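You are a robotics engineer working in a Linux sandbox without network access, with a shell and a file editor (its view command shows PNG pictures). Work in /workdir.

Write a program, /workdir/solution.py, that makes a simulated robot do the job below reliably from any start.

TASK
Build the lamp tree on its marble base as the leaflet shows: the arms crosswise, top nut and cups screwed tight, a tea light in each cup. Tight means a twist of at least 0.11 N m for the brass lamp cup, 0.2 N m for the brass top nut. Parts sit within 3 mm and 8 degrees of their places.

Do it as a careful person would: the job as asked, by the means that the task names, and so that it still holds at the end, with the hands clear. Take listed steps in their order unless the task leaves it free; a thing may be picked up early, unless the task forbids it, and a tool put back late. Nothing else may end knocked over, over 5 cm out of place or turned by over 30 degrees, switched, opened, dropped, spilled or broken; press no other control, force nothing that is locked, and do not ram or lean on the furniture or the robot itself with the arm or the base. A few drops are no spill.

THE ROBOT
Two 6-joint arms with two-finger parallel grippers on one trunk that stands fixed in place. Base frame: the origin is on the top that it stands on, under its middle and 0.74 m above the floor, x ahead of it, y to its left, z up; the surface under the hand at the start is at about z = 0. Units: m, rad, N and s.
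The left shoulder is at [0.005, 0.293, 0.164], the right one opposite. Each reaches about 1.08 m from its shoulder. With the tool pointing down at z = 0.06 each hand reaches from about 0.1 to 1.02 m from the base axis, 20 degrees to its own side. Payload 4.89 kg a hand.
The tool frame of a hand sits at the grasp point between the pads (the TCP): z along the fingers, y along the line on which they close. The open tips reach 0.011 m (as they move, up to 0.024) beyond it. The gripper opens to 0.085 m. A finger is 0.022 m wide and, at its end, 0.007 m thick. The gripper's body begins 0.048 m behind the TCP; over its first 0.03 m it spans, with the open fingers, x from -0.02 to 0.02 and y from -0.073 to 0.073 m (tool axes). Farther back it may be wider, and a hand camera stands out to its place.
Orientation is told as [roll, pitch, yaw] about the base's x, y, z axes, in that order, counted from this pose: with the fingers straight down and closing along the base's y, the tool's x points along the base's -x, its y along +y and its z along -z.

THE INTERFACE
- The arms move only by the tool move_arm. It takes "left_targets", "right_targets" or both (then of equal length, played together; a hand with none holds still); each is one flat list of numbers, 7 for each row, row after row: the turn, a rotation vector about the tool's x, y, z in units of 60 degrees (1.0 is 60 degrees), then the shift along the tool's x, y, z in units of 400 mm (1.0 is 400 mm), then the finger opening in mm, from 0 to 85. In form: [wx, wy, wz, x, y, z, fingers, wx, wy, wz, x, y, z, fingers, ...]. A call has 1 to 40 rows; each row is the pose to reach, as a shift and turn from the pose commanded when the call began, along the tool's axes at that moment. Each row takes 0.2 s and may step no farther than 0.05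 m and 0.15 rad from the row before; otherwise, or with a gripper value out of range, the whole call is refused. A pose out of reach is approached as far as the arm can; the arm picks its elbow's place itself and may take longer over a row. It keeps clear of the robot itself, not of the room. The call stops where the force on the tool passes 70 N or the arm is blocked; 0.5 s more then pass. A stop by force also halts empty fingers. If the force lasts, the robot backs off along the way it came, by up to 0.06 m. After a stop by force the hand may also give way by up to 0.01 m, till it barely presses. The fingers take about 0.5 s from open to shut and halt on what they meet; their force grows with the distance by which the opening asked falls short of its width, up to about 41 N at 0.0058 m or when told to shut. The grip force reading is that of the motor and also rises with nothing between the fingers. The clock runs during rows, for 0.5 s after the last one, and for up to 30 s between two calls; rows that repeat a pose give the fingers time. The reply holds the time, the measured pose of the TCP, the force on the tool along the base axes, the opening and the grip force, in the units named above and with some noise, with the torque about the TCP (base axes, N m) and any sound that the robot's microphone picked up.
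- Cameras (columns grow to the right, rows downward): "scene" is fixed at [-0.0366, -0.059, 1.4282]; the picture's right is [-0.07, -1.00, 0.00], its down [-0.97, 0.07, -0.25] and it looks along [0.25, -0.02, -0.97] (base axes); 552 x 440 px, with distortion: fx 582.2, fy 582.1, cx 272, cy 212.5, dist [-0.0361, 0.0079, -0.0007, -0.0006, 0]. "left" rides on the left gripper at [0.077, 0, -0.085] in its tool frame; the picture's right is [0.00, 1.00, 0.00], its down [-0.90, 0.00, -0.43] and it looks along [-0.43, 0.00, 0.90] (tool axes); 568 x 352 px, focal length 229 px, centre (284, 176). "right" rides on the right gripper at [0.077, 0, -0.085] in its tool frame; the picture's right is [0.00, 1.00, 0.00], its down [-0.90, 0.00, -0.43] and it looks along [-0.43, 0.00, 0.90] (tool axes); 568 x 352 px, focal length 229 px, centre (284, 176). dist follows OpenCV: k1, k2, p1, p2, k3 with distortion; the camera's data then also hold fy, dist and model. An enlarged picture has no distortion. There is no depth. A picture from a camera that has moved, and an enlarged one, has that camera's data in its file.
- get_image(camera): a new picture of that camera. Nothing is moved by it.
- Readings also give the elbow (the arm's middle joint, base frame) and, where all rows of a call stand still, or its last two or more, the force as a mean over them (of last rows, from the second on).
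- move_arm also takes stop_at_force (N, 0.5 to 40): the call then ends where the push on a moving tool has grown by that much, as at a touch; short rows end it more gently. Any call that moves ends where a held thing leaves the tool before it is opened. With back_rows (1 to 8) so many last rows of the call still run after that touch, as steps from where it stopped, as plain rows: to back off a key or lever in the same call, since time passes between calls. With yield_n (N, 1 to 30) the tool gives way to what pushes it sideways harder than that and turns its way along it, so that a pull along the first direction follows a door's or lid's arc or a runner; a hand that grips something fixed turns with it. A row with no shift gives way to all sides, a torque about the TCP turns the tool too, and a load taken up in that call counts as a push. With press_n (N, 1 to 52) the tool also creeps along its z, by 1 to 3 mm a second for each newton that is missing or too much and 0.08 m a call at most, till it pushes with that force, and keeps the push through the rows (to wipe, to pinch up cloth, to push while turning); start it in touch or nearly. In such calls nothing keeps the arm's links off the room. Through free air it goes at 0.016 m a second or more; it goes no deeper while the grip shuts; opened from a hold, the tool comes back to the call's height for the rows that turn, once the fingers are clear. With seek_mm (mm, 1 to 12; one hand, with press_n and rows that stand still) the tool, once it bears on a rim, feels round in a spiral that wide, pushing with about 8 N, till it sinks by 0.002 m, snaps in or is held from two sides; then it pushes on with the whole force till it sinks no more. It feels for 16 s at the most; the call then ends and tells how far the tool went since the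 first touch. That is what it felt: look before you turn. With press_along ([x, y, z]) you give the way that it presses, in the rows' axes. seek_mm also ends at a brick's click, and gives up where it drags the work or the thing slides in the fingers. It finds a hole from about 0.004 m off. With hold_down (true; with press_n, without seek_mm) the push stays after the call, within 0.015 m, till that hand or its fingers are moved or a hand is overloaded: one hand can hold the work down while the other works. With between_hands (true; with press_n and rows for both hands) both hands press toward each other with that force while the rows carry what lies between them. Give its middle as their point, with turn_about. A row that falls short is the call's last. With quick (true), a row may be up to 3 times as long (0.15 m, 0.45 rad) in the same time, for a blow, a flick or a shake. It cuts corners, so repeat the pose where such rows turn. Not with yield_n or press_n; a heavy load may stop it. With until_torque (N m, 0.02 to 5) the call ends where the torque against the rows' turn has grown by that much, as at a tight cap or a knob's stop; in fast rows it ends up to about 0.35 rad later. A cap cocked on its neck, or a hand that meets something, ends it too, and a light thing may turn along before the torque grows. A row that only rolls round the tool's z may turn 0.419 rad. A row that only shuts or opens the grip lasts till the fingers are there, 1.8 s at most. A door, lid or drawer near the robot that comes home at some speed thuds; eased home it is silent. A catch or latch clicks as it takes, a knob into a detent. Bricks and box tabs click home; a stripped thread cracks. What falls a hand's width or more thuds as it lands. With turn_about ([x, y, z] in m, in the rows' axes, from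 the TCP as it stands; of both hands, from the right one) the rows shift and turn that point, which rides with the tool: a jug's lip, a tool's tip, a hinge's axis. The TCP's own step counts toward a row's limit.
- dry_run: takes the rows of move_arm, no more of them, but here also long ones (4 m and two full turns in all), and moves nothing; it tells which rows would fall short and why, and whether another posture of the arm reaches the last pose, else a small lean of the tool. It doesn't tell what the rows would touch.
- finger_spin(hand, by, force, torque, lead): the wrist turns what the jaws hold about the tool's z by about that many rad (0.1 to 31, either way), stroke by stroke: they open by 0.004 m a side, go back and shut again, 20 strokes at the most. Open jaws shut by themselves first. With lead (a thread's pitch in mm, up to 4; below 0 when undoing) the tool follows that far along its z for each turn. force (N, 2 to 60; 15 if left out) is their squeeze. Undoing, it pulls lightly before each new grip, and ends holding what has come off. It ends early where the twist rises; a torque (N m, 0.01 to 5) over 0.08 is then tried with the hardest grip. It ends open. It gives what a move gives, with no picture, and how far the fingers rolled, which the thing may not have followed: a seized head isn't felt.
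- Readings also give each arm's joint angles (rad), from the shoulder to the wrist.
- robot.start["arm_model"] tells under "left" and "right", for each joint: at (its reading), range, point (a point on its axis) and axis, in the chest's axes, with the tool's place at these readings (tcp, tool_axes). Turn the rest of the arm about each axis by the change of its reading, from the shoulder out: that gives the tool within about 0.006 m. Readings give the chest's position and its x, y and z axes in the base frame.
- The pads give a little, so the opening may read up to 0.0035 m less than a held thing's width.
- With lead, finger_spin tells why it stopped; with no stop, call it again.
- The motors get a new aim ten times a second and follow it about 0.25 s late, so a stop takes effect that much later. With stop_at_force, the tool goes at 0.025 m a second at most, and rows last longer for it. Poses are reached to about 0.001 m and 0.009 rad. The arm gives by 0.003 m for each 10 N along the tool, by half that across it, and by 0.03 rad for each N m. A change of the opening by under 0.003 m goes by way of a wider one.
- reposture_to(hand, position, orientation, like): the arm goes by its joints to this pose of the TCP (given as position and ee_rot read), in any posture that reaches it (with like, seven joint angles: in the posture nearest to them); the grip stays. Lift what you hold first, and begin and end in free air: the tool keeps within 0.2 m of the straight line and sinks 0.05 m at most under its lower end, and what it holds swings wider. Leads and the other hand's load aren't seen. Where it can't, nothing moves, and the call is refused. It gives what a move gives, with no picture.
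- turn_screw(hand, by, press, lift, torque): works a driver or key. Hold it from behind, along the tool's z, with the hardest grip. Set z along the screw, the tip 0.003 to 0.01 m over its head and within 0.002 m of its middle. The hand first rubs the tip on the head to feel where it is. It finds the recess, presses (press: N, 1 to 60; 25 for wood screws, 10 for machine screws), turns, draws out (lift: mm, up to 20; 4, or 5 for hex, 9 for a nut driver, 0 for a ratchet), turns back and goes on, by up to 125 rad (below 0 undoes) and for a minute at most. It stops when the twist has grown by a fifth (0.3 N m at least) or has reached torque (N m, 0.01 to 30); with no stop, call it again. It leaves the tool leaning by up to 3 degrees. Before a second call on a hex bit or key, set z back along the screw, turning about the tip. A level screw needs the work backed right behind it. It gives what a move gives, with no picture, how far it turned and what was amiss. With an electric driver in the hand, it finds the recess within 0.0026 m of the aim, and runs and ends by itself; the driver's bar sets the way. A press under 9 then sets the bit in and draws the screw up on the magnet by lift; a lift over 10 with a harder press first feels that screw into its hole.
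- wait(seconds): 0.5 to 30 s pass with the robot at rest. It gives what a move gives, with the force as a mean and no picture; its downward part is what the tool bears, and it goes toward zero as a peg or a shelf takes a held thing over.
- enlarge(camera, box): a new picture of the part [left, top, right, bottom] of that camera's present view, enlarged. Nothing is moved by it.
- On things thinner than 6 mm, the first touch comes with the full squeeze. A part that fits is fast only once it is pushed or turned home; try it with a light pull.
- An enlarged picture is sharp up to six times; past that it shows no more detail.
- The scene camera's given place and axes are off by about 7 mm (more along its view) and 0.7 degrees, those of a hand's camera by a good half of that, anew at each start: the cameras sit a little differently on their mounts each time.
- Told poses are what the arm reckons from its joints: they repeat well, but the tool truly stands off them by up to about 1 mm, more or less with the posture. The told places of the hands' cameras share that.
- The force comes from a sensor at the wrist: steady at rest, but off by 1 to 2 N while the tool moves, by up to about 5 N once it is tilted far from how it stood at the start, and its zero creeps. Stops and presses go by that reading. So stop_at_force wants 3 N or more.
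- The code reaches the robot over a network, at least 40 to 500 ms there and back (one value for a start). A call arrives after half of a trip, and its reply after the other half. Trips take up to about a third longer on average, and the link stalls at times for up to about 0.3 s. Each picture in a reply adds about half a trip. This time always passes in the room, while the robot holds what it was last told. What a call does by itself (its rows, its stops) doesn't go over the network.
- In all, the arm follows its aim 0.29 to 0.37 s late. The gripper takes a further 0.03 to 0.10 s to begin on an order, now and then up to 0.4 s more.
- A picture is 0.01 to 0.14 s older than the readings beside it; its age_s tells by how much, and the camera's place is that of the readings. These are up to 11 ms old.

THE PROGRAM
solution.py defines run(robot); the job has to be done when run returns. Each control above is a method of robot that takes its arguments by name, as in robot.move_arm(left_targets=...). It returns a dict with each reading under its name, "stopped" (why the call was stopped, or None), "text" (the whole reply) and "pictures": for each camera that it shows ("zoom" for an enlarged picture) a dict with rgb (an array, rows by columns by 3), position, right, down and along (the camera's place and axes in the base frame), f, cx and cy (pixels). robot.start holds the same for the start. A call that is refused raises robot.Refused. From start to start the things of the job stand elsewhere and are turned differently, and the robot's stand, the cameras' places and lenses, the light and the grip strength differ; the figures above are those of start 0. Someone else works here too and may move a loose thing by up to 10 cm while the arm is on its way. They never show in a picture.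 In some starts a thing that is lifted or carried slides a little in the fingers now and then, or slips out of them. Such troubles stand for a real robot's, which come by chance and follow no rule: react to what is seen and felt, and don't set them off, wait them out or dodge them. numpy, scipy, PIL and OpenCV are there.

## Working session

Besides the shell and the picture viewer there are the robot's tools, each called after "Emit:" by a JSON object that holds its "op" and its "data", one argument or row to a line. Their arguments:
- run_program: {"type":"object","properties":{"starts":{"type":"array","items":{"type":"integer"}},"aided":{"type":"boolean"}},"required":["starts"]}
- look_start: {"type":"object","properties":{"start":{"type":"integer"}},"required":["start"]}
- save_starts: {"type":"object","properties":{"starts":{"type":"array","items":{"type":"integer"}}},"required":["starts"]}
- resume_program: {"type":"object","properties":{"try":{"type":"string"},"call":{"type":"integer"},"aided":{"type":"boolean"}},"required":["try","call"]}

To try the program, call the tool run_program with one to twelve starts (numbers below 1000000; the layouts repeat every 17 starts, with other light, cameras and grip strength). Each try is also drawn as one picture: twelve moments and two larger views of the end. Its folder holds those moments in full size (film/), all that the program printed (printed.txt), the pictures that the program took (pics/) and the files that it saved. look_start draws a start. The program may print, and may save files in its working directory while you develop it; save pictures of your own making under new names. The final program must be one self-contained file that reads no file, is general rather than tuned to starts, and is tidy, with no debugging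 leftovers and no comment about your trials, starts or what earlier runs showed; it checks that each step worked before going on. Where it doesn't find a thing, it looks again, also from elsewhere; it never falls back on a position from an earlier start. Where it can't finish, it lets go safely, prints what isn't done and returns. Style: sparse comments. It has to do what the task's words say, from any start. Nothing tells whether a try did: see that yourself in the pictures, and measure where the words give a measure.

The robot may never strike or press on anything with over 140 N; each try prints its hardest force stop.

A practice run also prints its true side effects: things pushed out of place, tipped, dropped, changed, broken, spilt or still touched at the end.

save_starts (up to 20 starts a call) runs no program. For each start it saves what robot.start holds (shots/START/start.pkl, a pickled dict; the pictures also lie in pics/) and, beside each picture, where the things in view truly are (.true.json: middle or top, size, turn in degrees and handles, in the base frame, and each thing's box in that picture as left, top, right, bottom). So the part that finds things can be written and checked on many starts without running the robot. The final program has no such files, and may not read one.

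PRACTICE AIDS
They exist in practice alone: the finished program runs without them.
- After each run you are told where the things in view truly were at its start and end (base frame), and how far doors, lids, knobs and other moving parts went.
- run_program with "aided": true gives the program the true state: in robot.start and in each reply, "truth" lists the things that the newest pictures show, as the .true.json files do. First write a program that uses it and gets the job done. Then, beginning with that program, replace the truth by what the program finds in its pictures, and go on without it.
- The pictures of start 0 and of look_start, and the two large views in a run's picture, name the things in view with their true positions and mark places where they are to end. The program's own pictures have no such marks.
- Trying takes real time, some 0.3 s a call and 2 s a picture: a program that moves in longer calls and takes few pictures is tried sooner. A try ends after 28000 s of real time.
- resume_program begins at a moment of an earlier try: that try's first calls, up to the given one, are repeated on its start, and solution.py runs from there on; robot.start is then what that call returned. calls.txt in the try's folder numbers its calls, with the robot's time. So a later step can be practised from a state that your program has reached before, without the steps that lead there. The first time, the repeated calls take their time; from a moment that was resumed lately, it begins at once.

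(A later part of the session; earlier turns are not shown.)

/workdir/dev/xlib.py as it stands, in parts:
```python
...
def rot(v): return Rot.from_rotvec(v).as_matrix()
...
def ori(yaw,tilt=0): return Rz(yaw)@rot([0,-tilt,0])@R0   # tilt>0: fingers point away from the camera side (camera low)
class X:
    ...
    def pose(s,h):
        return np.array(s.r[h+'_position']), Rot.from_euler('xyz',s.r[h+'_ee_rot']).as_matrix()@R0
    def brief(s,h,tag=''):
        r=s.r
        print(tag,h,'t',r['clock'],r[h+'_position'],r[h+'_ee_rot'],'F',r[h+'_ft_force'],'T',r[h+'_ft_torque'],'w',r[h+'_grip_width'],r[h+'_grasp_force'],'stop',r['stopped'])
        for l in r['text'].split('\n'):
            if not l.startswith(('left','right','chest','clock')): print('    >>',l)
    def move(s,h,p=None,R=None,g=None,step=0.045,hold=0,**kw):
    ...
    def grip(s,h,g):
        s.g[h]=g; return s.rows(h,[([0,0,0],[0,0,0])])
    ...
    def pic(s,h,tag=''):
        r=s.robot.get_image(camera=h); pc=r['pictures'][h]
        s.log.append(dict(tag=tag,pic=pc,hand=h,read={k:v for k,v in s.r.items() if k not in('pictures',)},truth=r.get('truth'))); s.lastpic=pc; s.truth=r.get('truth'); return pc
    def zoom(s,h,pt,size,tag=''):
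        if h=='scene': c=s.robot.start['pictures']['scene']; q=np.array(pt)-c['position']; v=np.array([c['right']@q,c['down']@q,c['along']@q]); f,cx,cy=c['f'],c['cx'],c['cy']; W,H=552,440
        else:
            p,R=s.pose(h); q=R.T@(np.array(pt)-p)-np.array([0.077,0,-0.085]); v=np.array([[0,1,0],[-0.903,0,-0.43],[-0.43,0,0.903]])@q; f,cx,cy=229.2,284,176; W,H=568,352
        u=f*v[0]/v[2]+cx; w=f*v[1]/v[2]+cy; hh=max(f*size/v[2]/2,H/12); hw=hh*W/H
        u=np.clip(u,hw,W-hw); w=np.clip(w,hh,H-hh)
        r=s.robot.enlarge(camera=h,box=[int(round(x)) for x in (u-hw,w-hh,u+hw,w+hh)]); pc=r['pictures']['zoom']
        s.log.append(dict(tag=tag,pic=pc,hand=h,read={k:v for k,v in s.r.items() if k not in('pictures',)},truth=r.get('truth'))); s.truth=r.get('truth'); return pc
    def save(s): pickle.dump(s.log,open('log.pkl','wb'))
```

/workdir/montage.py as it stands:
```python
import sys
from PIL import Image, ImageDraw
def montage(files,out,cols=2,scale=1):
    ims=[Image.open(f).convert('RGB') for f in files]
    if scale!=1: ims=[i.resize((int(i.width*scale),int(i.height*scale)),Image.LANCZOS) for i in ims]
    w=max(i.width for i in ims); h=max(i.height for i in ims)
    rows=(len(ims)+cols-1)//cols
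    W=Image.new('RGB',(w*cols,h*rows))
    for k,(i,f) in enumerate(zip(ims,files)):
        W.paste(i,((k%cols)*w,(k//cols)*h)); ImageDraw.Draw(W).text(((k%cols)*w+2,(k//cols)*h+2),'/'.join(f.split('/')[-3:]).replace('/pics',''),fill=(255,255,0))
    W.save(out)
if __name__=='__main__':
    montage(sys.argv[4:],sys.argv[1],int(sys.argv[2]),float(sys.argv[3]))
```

View /tmp/a.png

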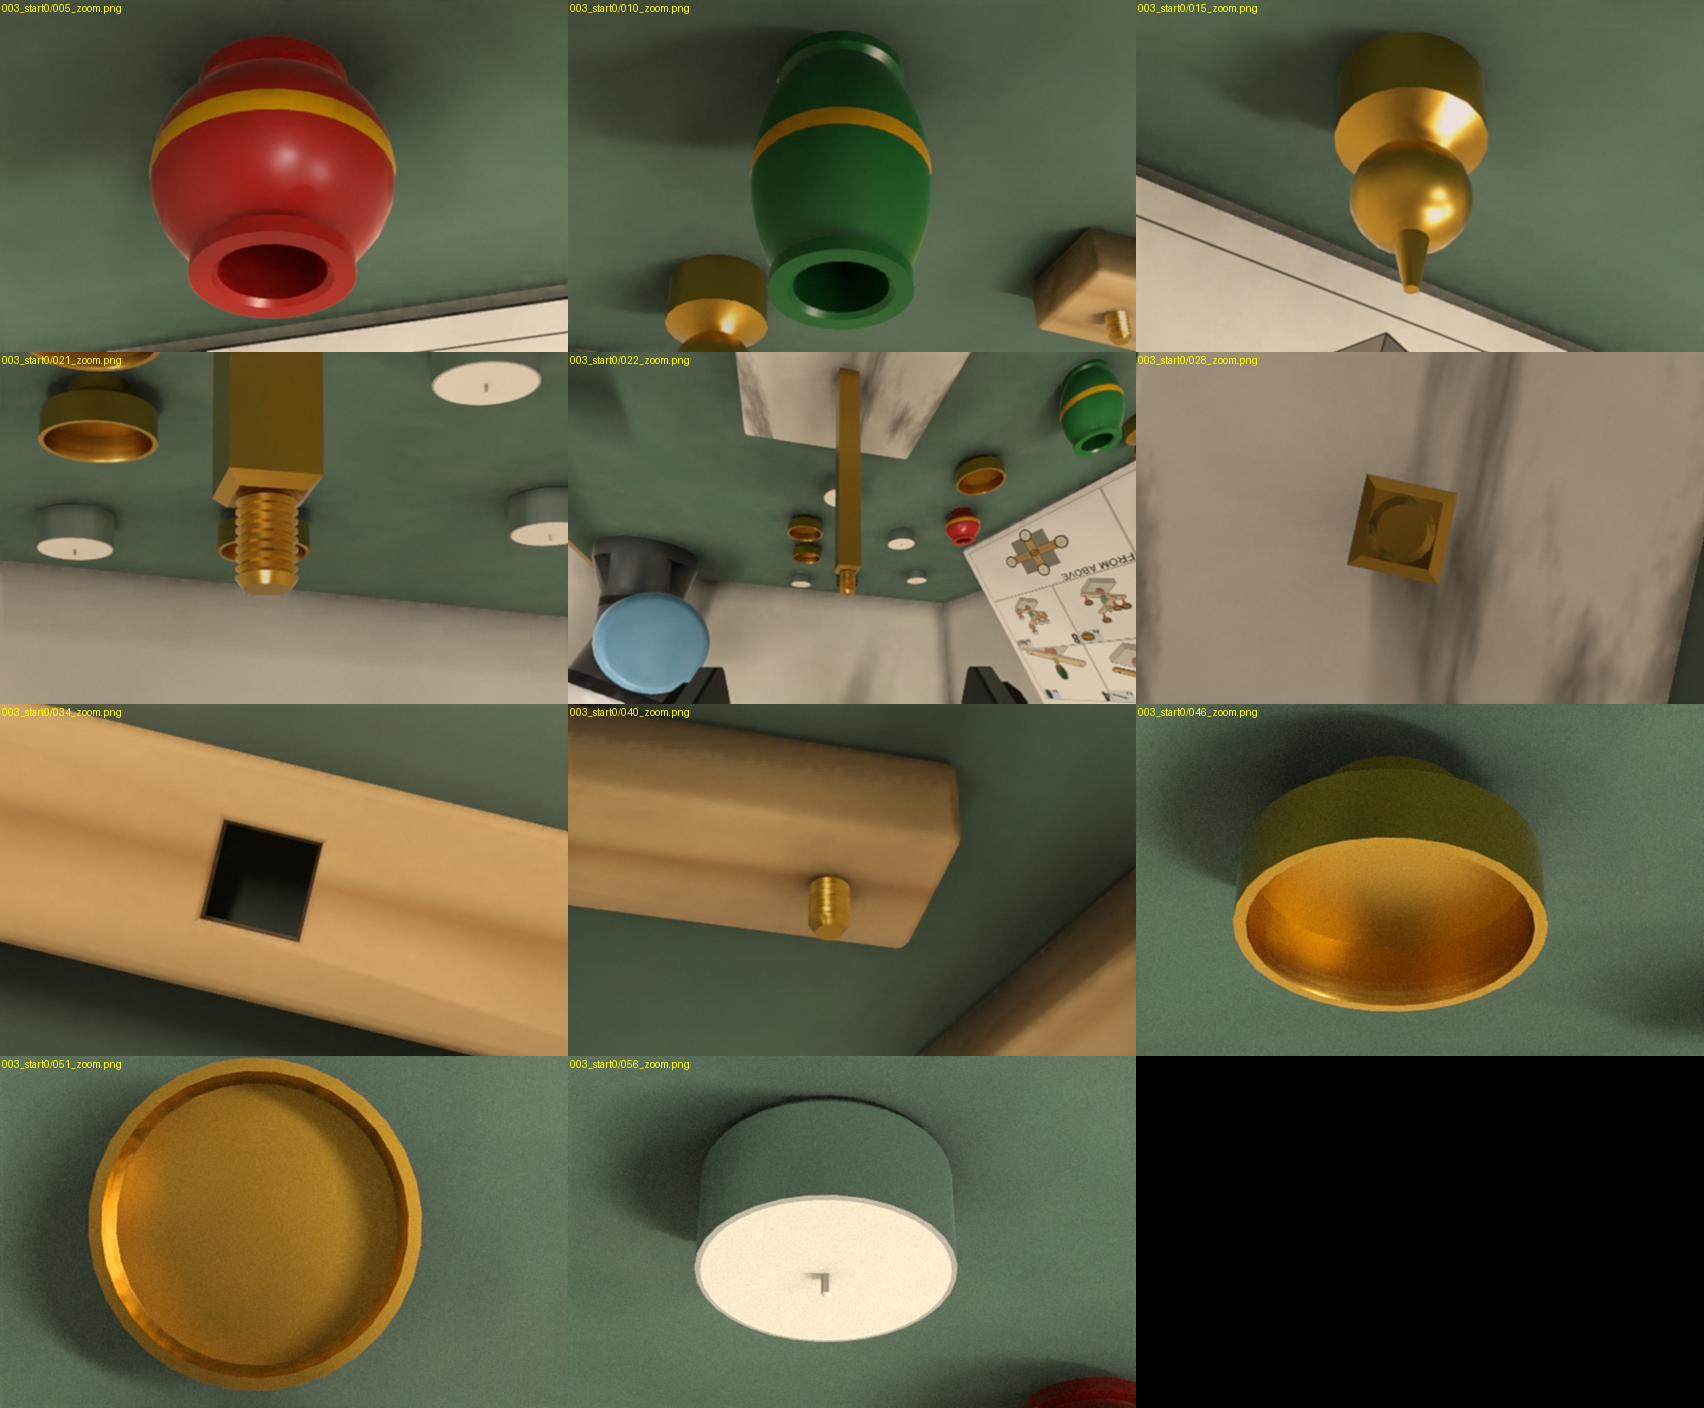

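View /workdir/runs/003_start0/film.png

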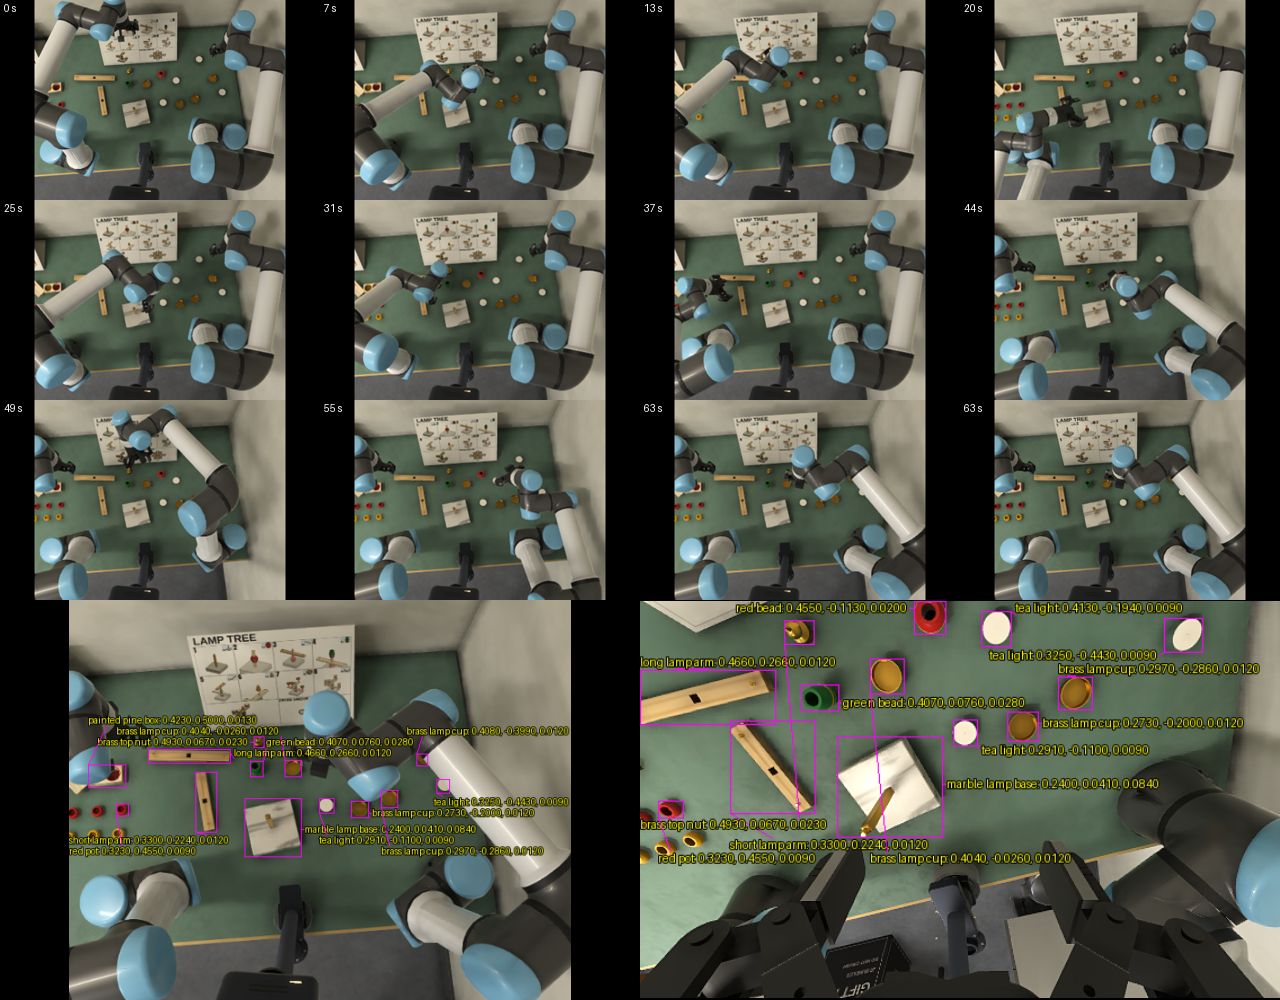

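```bash
cd /workdir/dev && cat > e2.py <<'EOF'
def run(robot):
    x=X(robot)
    def view(h,pt,yaw,tilt,dist,size,tag,full=False):
        R=ori(yaw,tilt); d=R@np.array([-0.43,0,0.903])
        p=np.array(pt)-dist*d-R@np.array([0.077,0,-0.085])
        x.move(h,p,R); x.brief(h,tag)
        if full: x.pic(h,tag)
        x.zoom(h,pt,size,tag)
    x.move('left',[0.35,0.2,0.28],ori(0))
    view('right',[0.32,0.2,0.35],np.pi/2,np.pi/2-0.444,0.55,0.24,'side',True)
    x.move('left',[0.32,0.2,0.28],ori(np.pi/2)); x.zoom('right',[0.32,0.2,0.35],0.24,'front85')
    x.grip('left',50); x.zoom('right',[0.32,0.2,0.35],0.24,'front50'); x.brief('left')
    x.grip('left',30); x.zoom('right',[0.32,0.2,0.35],0.24,'front30'); x.brief('left')
    x.move('left',[0.4,0.35,0.3],ori(0),g=85)
    x.move('right',[0.35,-0.2,0.3],ori(np.pi/2,0))
    x.move('right',[0.3,-0.1,0.3],ori(2.7,0.6)); x.pic('right')
    x.move('right',[0.35,-0.2,0.3],ori(np.pi/2,0))
    x.move('right',[0.2,-0.18,0.3],ori(2.2,0.6)); x.pic('right')
    x.move('right',[0.35,-0.2,0.35],ori(0.5,-0.2)); x.pic('right')
    x.move('left',[0.35,0.3,0.35],ori(0.5,-0.2)); x.pic('left')
    x.save()
EOF
cat xlib.py e2.py > ../solution.py
```

```text
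(no output)
```

Emit:
{"op": "run_program", "data": {
  "starts": [0],
  "aided": true
}}

```text
start 0: the program ran to its end; ended at 31 s after 21 calls; force stops 0; side effects: none; picture: runs/004_start0/film.png
truly, at the start (base frame, m): marble lamp base middle [0.24, 0.041, 0.084], turned 9.0 degrees; red bead middle [0.455, -0.113, 0.02], turned -78.0 degrees; long lamp arm middle [0.466, 0.266, 0.012], turned -96.0 degrees; tea light middle [0.325, -0.443, 0.009], turned -79.0 degrees; tea light middle [0.291, -0.11, 0.009], turned -174.0 degrees; green bead middle [0.407, 0.076, 0.028], turned 136.0 degrees; short lamp arm middle [0.33, 0.224, 0.012], turned 8.0 degrees; tea light middle [0.531, -0.337, 0.009], turned 42.0 degrees; tea light middle [0.413, -0.194, 0.009], turned 24.0 degrees; brass lamp cup middle [0.408, -0.399, 0.012], turned 79.0 degrees; brass lamp cup middle [0.273, -0.2, 0.012], turned 55.0 degrees; brass lamp cup middle [0.297, -0.286, 0.012], turned 93.0 degrees; brass lamp cup middle [0.404, -0.026, 0.012], turned 145.0 degrees; brass top nut middle [0.493, 0.067, 0.023], turned -28.0 degrees; lamp tree leaflet middle [0.635, 0.0, 0.133], turned -90.0 degrees
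truly, at the end (base frame, m): marble lamp base middle [0.24, 0.041, 0.084], turned 9.0 degrees; red bead middle [0.455, -0.113, 0.02], turned -78.0 degrees; long lamp arm middle [0.466, 0.266, 0.012], turned -96.0 degrees; tea light middle [0.325, -0.443, 0.009], turned -79.0 degrees; tea light middle [0.291, -0.11, 0.009], turned -174.0 degrees; green bead middle [0.407, 0.076, 0.028], turned 136.0 degrees; short lamp arm middle [0.33, 0.224, 0.012], turned 8.0 degrees; tea light middle [0.531, -0.337, 0.009], turned 42.0 degrees; tea light middle [0.413, -0.194, 0.009], turned 24.0 degrees; brass lamp cup middle [0.408, -0.399, 0.012], turned 79.0 degrees; brass lamp cup middle [0.273, -0.2, 0.012], turned 55.0 degrees; brass lamp cup middle [0.297, -0.286, 0.012], turned 93.0 degrees; brass lamp cup middle [0.404, -0.026, 0.012], turned 145.0 degrees; brass top nut middle [0.493, 0.067, 0.023], turned -28.0 degrees; red pot middle [0.323, 0.455, 0.009], turned -90.0 degrees; yellow pot middle [0.255, 0.463, 0.009], turned -90.0 degrees
STOP right t 5.2 [0.3446, -0.2827, 0.3733] [0.264, -0.78, 0.92] F [-1.2, 1.4, 2.5] T [-0.44, 0.0, -0.06] w 0.0851 0.1 stop stopped in row 12 (right hand): the arm was blocked (forearm on something outside); the commanded pose is now the measured one
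    >> the right forearm leant on something, up to 83 N
    >> hardest press of base, trunk or arm so far: 82 N
    >> stops so far: 1
    >> stopped in row 12 (right hand): the arm was blocked (forearm on something outside); the commanded pose is now the measured one
side right t 5.2 [0.3446, -0.2827, 0.3733] [0.264, -0.78, 0.92] F [-1.2, 1.4, 2.5] T [-0.44, 0.0, -0.06] w 0.0851 0.1 stop stopped in row 12 (right hand): the arm was blocked (forearm on something outside); the commanded pose is now the measured one
    >> the right forearm leant on something, up to 83 N
    >> hardest press of base, trunk or arm so far: 82 N
    >> stops so far: 1
    >> stopped in row 12 (right hand): the arm was blocked (forearm on something outside); the commanded pose is now the measured one
 left t 10.3 [0.3201, 0.2004, 0.2799] [-0.002, -0.002, 1.567] F [0.1, 0.1, -0.3] T [0.0, -0.01, 0.0] w 0.0504 0.0 stop None
    >> the right forearm leant on something, up to 5 N
    >> hardest press of base, trunk or arm so far: 82 N
    >> stops so far: 1
 left t 11.8 [0.3201, 0.2004, 0.2799] [-0.002, -0.002, 1.567] F [0.1, 0.2, -0.1] T [-0.03, -0.01, -0.01] w 0.0304 0.1 stop None
    >> the right forearm leant on something, up to 5 N
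    >> hardest press of base, trunk or arm so far: 82 N
    >> stops so far: 1
```

```bash
cd /workdir; python3 montage.py /tmp/a.png 3 1 $(ls runs/004_start0/pics/*.png | grep -v 000_)
```

```text
(no output)
```

View /tmp/a.png

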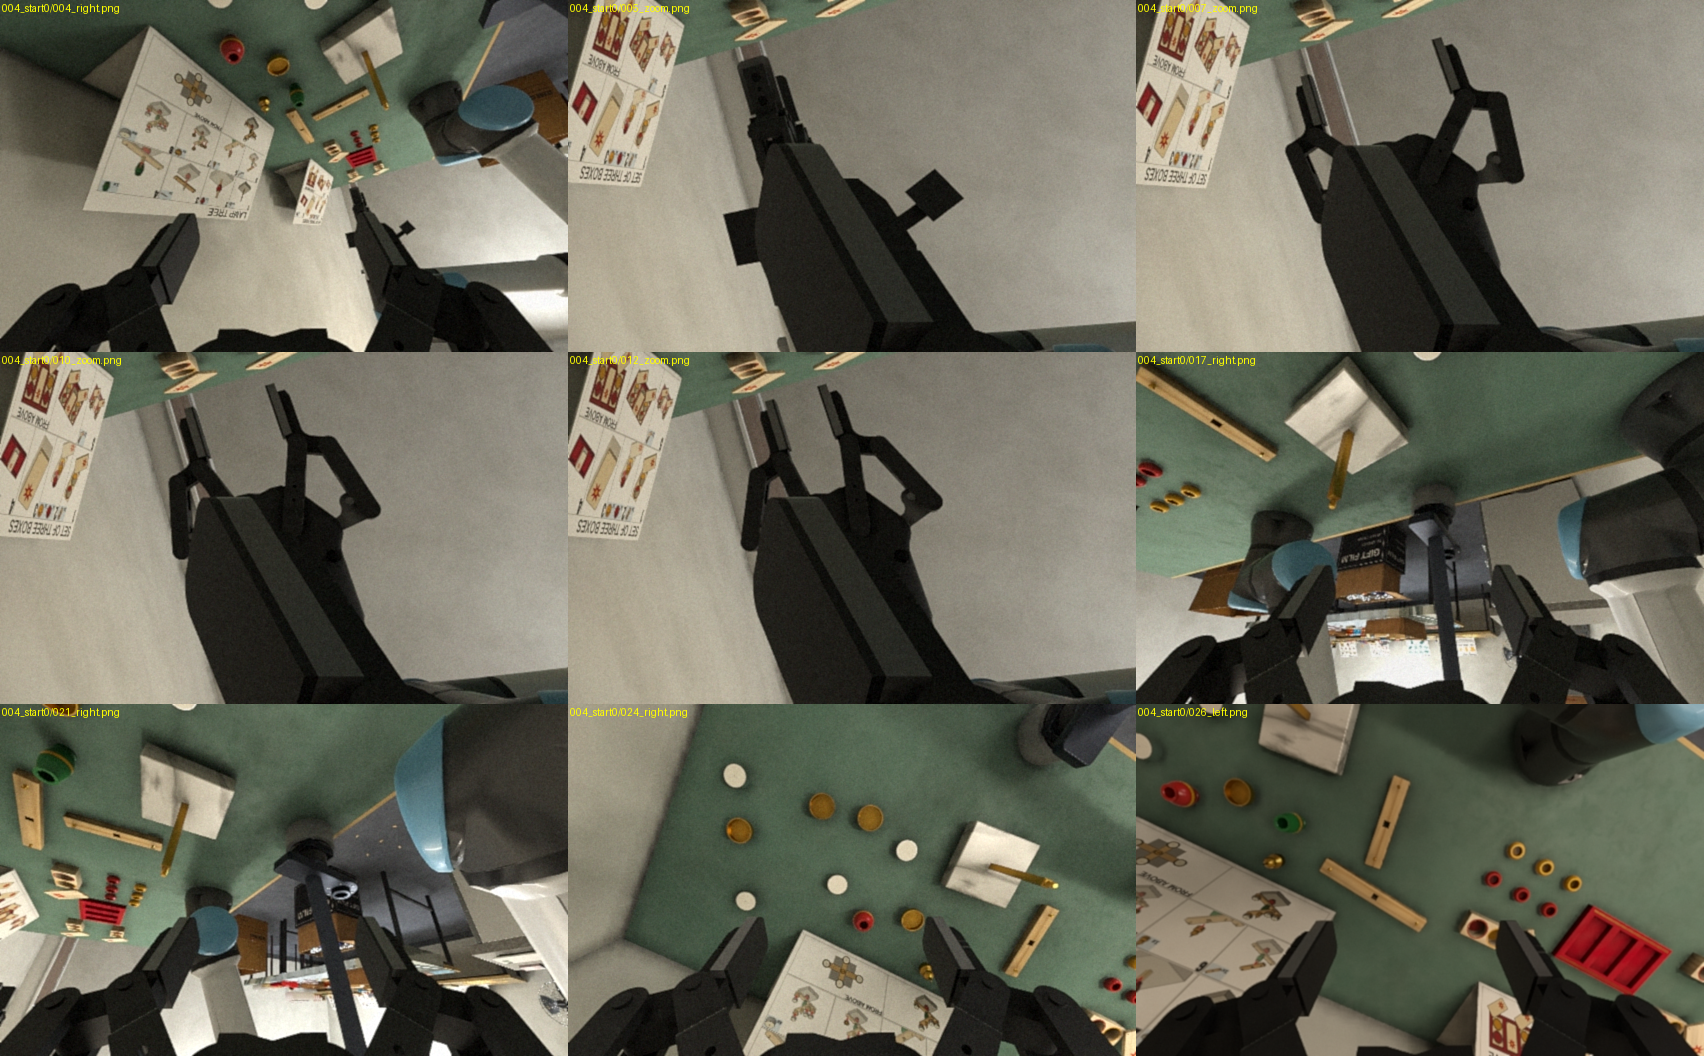

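```bash
cd /workdir/dev && cat > t1.py <<'EOF'
import pickle, numpy as np, cv2
from xlib import *
np.set_printoptions(precision=4,suppress=True,linewidth=150)
for s in (0,12):
  st=pickle.load(open(f'../shots/{s}/start.pkl','rb'))
  for h in ('left','right'):
    m=st['arm_model'][h]; idx=[0,1,3,4,5,6]
    P=np.array(m['point'])[idx]; A=np.array(m['axis'])[idx]; q=np.array(m['at'])[idx]
    T=np.array(m['tcp']); R=np.array(m['tool_axes'])
    for j in range(6):
        M=rot(-q[j]*A[j]/np.linalg.norm(A[j]))
        for k in range(j+1,6): P[k]=P[j]+M@(P[k]-P[j]); A[k]=M@A[k]
        T=P[j]+M@(T-P[j]); R=R@M.T
    print(h,'\n',np.hstack([P,A]),T,R.round(3).tolist())
# rectified mosaic
log=pickle.load(open('../runs/004_start0/log.pkl','rb'))
def proj(pc,X):
    q=X-pc['position']; z=q@pc['along']; return np.stack([pc['f']*(q@pc['right'])/z+pc['cx'],pc['f']*(q@pc['down'])/z+pc['cy']],-1),z
xs=np.arange(0.95,-0.25,-0.002); ys=np.arange(0.9,-0.8,-0.002)
G=np.stack([*np.meshgrid(xs,ys,indexing='ij'),np.zeros((len(xs),len(ys)))],-1)
out=[]
for pc in (log[-2]['pic'],log[-1]['pic']):
    uv,z=proj(pc,G); uv[z<0]=-1
    im=cv2.remap(pc['rgb'],uv.astype(np.float32),None,cv2.INTER_LINEAR)
    for x in np.arange(-0.2,0.95,0.1): r=int((0.95-x)/0.002); im[r,::4]=255; cv2.putText(im,'%.1f'%x,(0,r),0,0.4,(255,255,0))
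    for y in np.arange(-0.7,0.9,0.1): r=int((0.9-y)/0.002); im[::4,r]=255; cv2.putText(im,'%.1f'%y,(r,10),0,0.4,(255,255,0))
    out.append(im)
cv2.imwrite('/tmp/a.png',np.hstack(out)[:,:,::-1])
print(log[0]['read']['right_joint angles'],log[0]['read']['right_elbow'])
EOF
python3 t1.py
```

```text
left 
 [[ 0.06    0.42    0.      0.      0.     -1.    ]
 [ 0.06    0.282   0.     -0.      1.      0.    ]
 [ 0.06    0.413   0.4251 -0.      1.      0.    ]
 [ 0.06    0.4131  0.8171  0.     -1.      0.    ]
 [ 0.06    0.286   0.8171  1.      0.      0.0001]
 [ 0.16    0.1861  0.8171 -0.0001  1.      0.    ]] [0.16   0.044  0.8171] [[-1.0, -0.0, -0.0], [0.0, 0.0, -1.0], [0.0, -1.0, -0.0]]
right 
 [[ 0.06   -0.42    0.      0.      0.      1.    ]
 [ 0.06   -0.282   0.     -0.0001  1.      0.    ]
 [ 0.06   -0.413   0.425  -0.0001  1.     -0.    ]
 [ 0.0599 -0.413   0.8171  0.0001 -1.      0.    ]
 [ 0.0598 -0.286   0.8171 -1.     -0.0001 -0.0002]
 [ 0.1598 -0.1859  0.817  -0.0002  1.     -0.    ]] [ 0.1598 -0.0439  0.8171] [[-1.0, -0.0, -0.0], [-0.0, 0.0, 1.0], [-0.0, 1.0, -0.0]]
left 
 [[ 0.06    0.42    0.      0.      0.     -1.    ]
 [ 0.06    0.282   0.     -0.0001  1.      0.    ]
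 [ 0.06    0.413   0.425  -0.0001  1.      0.    ]
 [ 0.06    0.4131  0.817   0.0001 -1.     -0.    ]
 [ 0.06    0.286   0.817   1.      0.0001 -0.0002]
 [ 0.16    0.1859  0.817  -0.0001  1.     -0.0001]] [0.16   0.0439 0.817 ] [[-1.0, -0.0, 0.0], [-0.0, -0.0, -1.0], [0.0, -1.0, 0.0]]
right 
 [[ 0.06   -0.42    0.      0.      0.      1.    ]
 [ 0.06   -0.282   0.      0.      1.      0.    ]
 [ 0.06   -0.413   0.425   0.      1.      0.    ]
 [ 0.06   -0.413   0.8169 -0.     -1.     -0.    ]
 [ 0.06   -0.286   0.8169 -1.      0.     -0.    ]
 [ 0.1599 -0.186   0.817   0.      1.      0.    ]] [ 0.1598 -0.044   0.817 ] [[-1.0, 0.0, -0.0], [-0.0, -0.0, 1.0], [0.0, 1.0, 0.0]]
[-0.735, -0.705, 0.0, 2.035, 0.897, 0.857, -1.927] [-0.14, -0.2299, 0.4879]
```

View /tmp/a.png

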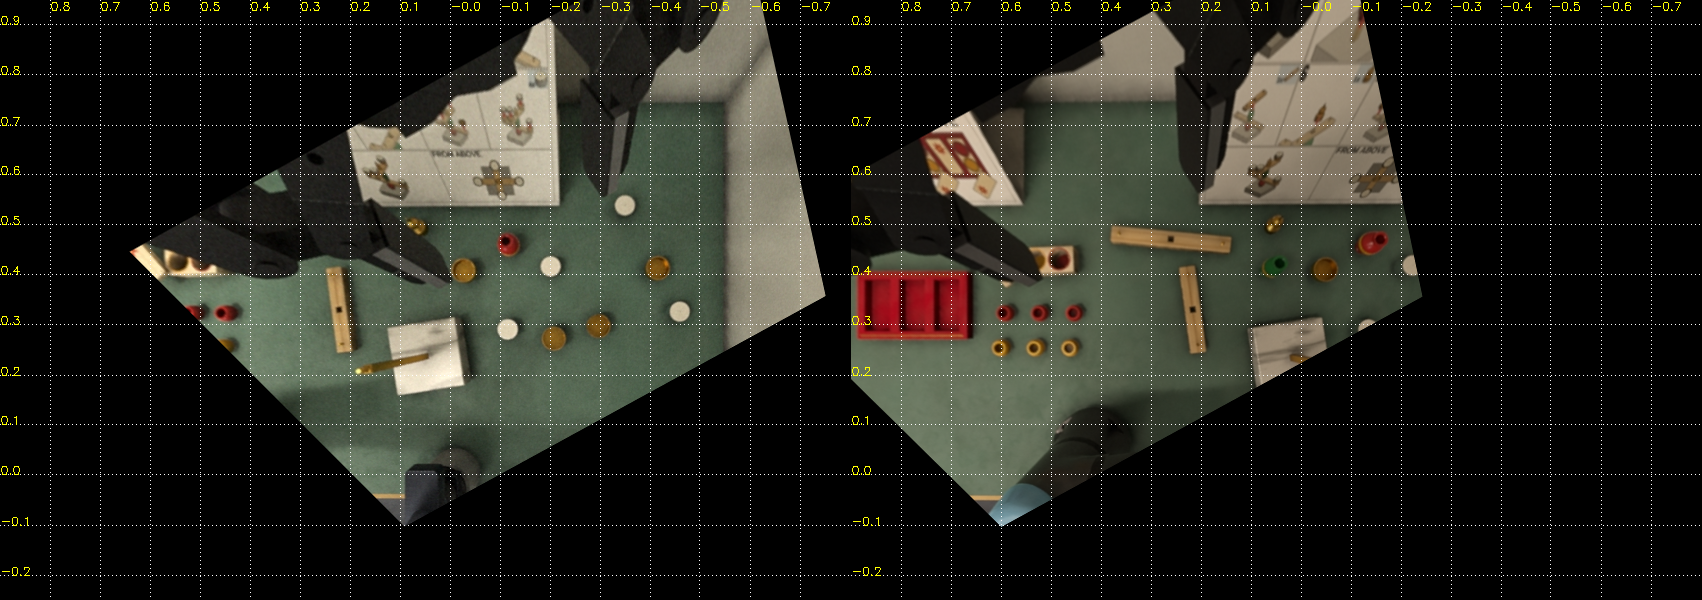

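```bash
cd /workdir/dev && cat > t2.py <<'EOF'
import pickle, numpy as np, cv2, json
from xlib import *
np.set_printoptions(precision=3,suppress=True,linewidth=150)
def proj(pc,X):
    q=np.asarray(X,float)-pc['position']; z=q@pc['along']; x=(q@pc['right'])/z; y=(q@pc['down'])/z
    if 'dist' in pc:
        k=pc['dist']; r2=x*x+y*y; s=1+k[0]*r2+k[1]*r2*r2; x,y=x*s,y*s
    return np.stack([pc['f']*x+pc['cx'],pc['f']*y+pc['cy']],-1)
ims=[]
for s in (7,9,10,8):
    pc=pickle.load(open(f'../shots/{s}/start.pkl','rb'))['pictures']['scene']
    im=cv2.resize(pc['rgb'],None,fx=1.5,fy=1.5)
    for x in (0.05,0,-0.1,-0.2):
      for z in np.arange(0,1.0,0.1):
        u=(proj(pc,[x,0,z])*1.5).astype(int); cv2.circle(im,tuple(u),2,(255,255,0),-1); cv2.putText(im,'%d,%d'%(x*100,round(z*100)),tuple(u+3),0,0.33,(0,255,255))
    ims.append(im[:,300:])
cv2.imwrite('/tmp/a.png',np.vstack([np.hstack(ims[:2]),np.hstack(ims[2:])])[:,:,::-1])
for s in range(17):
    th={}
    for c in ['scene','left','right']:
        for t in json.load(open(f'../shots/{s}/pics/000_{c}.true.json'))['things']:
            th[(t['name'],tuple(t.get('centre',[])))]=t
    print(s,'cups',[k[1][:2] for k in sorted(th) if 'cup' in k[0]],'tea',[k[1][:2] for k in sorted(th) if 'tea' in k[0]])
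EOF
python3 t2.py
```

```text
0 cups [(0.273, -0.2), (0.297, -0.286), (0.404, -0.026), (0.408, -0.399)] tea [(0.291, -0.11), (0.325, -0.443), (0.413, -0.194), (0.531, -0.337)]
1 cups [(0.099, -0.145), (0.18, -0.188), (0.337, -0.152), (0.35, -0.228)] tea [(0.232, -0.402), (0.255, -0.308), (0.445, -0.087), (0.457, -0.187)]
2 cups [(0.251, -0.287), (0.263, -0.033), (0.314, -0.146), (0.42, -0.215)] tea [(0.206, -0.375), (0.355, -0.012), (0.411, -0.132), (0.463, -0.353)]
3 cups [(0.241, -0.169), (0.302, -0.337), (0.337, -0.14), (0.487, 0.004)] tea [(0.087, -0.266), (0.21, -0.029), (0.434, -0.128), (0.449, -0.219)]
4 cups [(0.321, 0.025), (0.348, -0.366), (0.4, -0.06), (0.598, -0.292)] tea [(0.137, -0.247), (0.303, -0.096), (0.316, -0.261), (0.415, -0.28)]
5 cups [(0.254, -0.209), (0.351, -0.149), (0.368, -0.286), (0.595, -0.338)] tea [(0.082, -0.095), (0.18, -0.236), (0.228, -0.125), (0.449, -0.288)]
6 cups [(0.201, 0.106), (0.221, -0.35), (0.222, -0.182), (0.276, -0.259)] tea [(0.137, -0.197), (0.215, -0.102), (0.337, -0.359), (0.357, -0.217)]
7 cups [(0.226, -0.307), (0.366, -0.47), (0.373, -0.044), (0.479, -0.052)] tea [(0.271, -0.205), (0.332, -0.282), (0.396, -0.13)]
8 cups [(0.121, 0.031), (0.353, -0.383), (0.36, -0.275), (0.397, -0.196)] tea [(0.133, -0.202), (0.233, -0.363), (0.42, -0.048), (0.525, -0.348)]
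9 cups [(0.343, -0.07), (0.357, -0.214), (0.431, -0.103), (0.471, -0.001)] tea [(0.27, -0.139), (0.377, -0.306), (0.483, -0.194)]
10 cups [(0.098, -0.173), (0.253, -0.192), (0.403, 0.065), (0.473, -0.197)] tea [(0.179, -0.316), (0.327, -0.181), (0.348, -0.401), (0.493, -0.33)]
11 cups [(0.192, -0.277), (0.276, -0.249), (0.28, -0.159), (0.364, 0.049)] tea [(0.153, -0.099), (0.312, -0.343), (0.444, -0.253)]
12 cups [(0.152, -0.636), (0.175, -0.717), (0.24, -0.496), (0.362, -0.535)] tea [(0.313, -0.424), (0.321, -0.682), (0.338, -0.605), (0.474, -0.361)]
13 cups [(0.192, -0.155), (0.446, -0.199), (0.467, -0.008), (0.573, -0.296)] tea [(0.143, -0.302), (0.282, -0.363), (0.422, -0.122), (0.495, -0.113)]
14 cups [(0.19, -0.118), (0.242, -0.424), (0.267, 0.069), (0.463, -0.21)] tea [(0.156, -0.19), (0.393, -0.266), (0.469, -0.365), (0.471, -0.034)]
15 cups [(0.2, -0.321), (0.327, -0.295), (0.348, -0.042), (0.377, -0.218)] tea [(0.26, -0.1), (0.354, -0.147), (0.487, -0.187), (0.563, -0.347)]
16 cups [(0.257, -0.366), (0.287, -0.225), (0.409, -0.255), (0.537, -0.268)] tea [(0.276, -0.066), (0.326, -0.304), (0.448, -0.375)]
```

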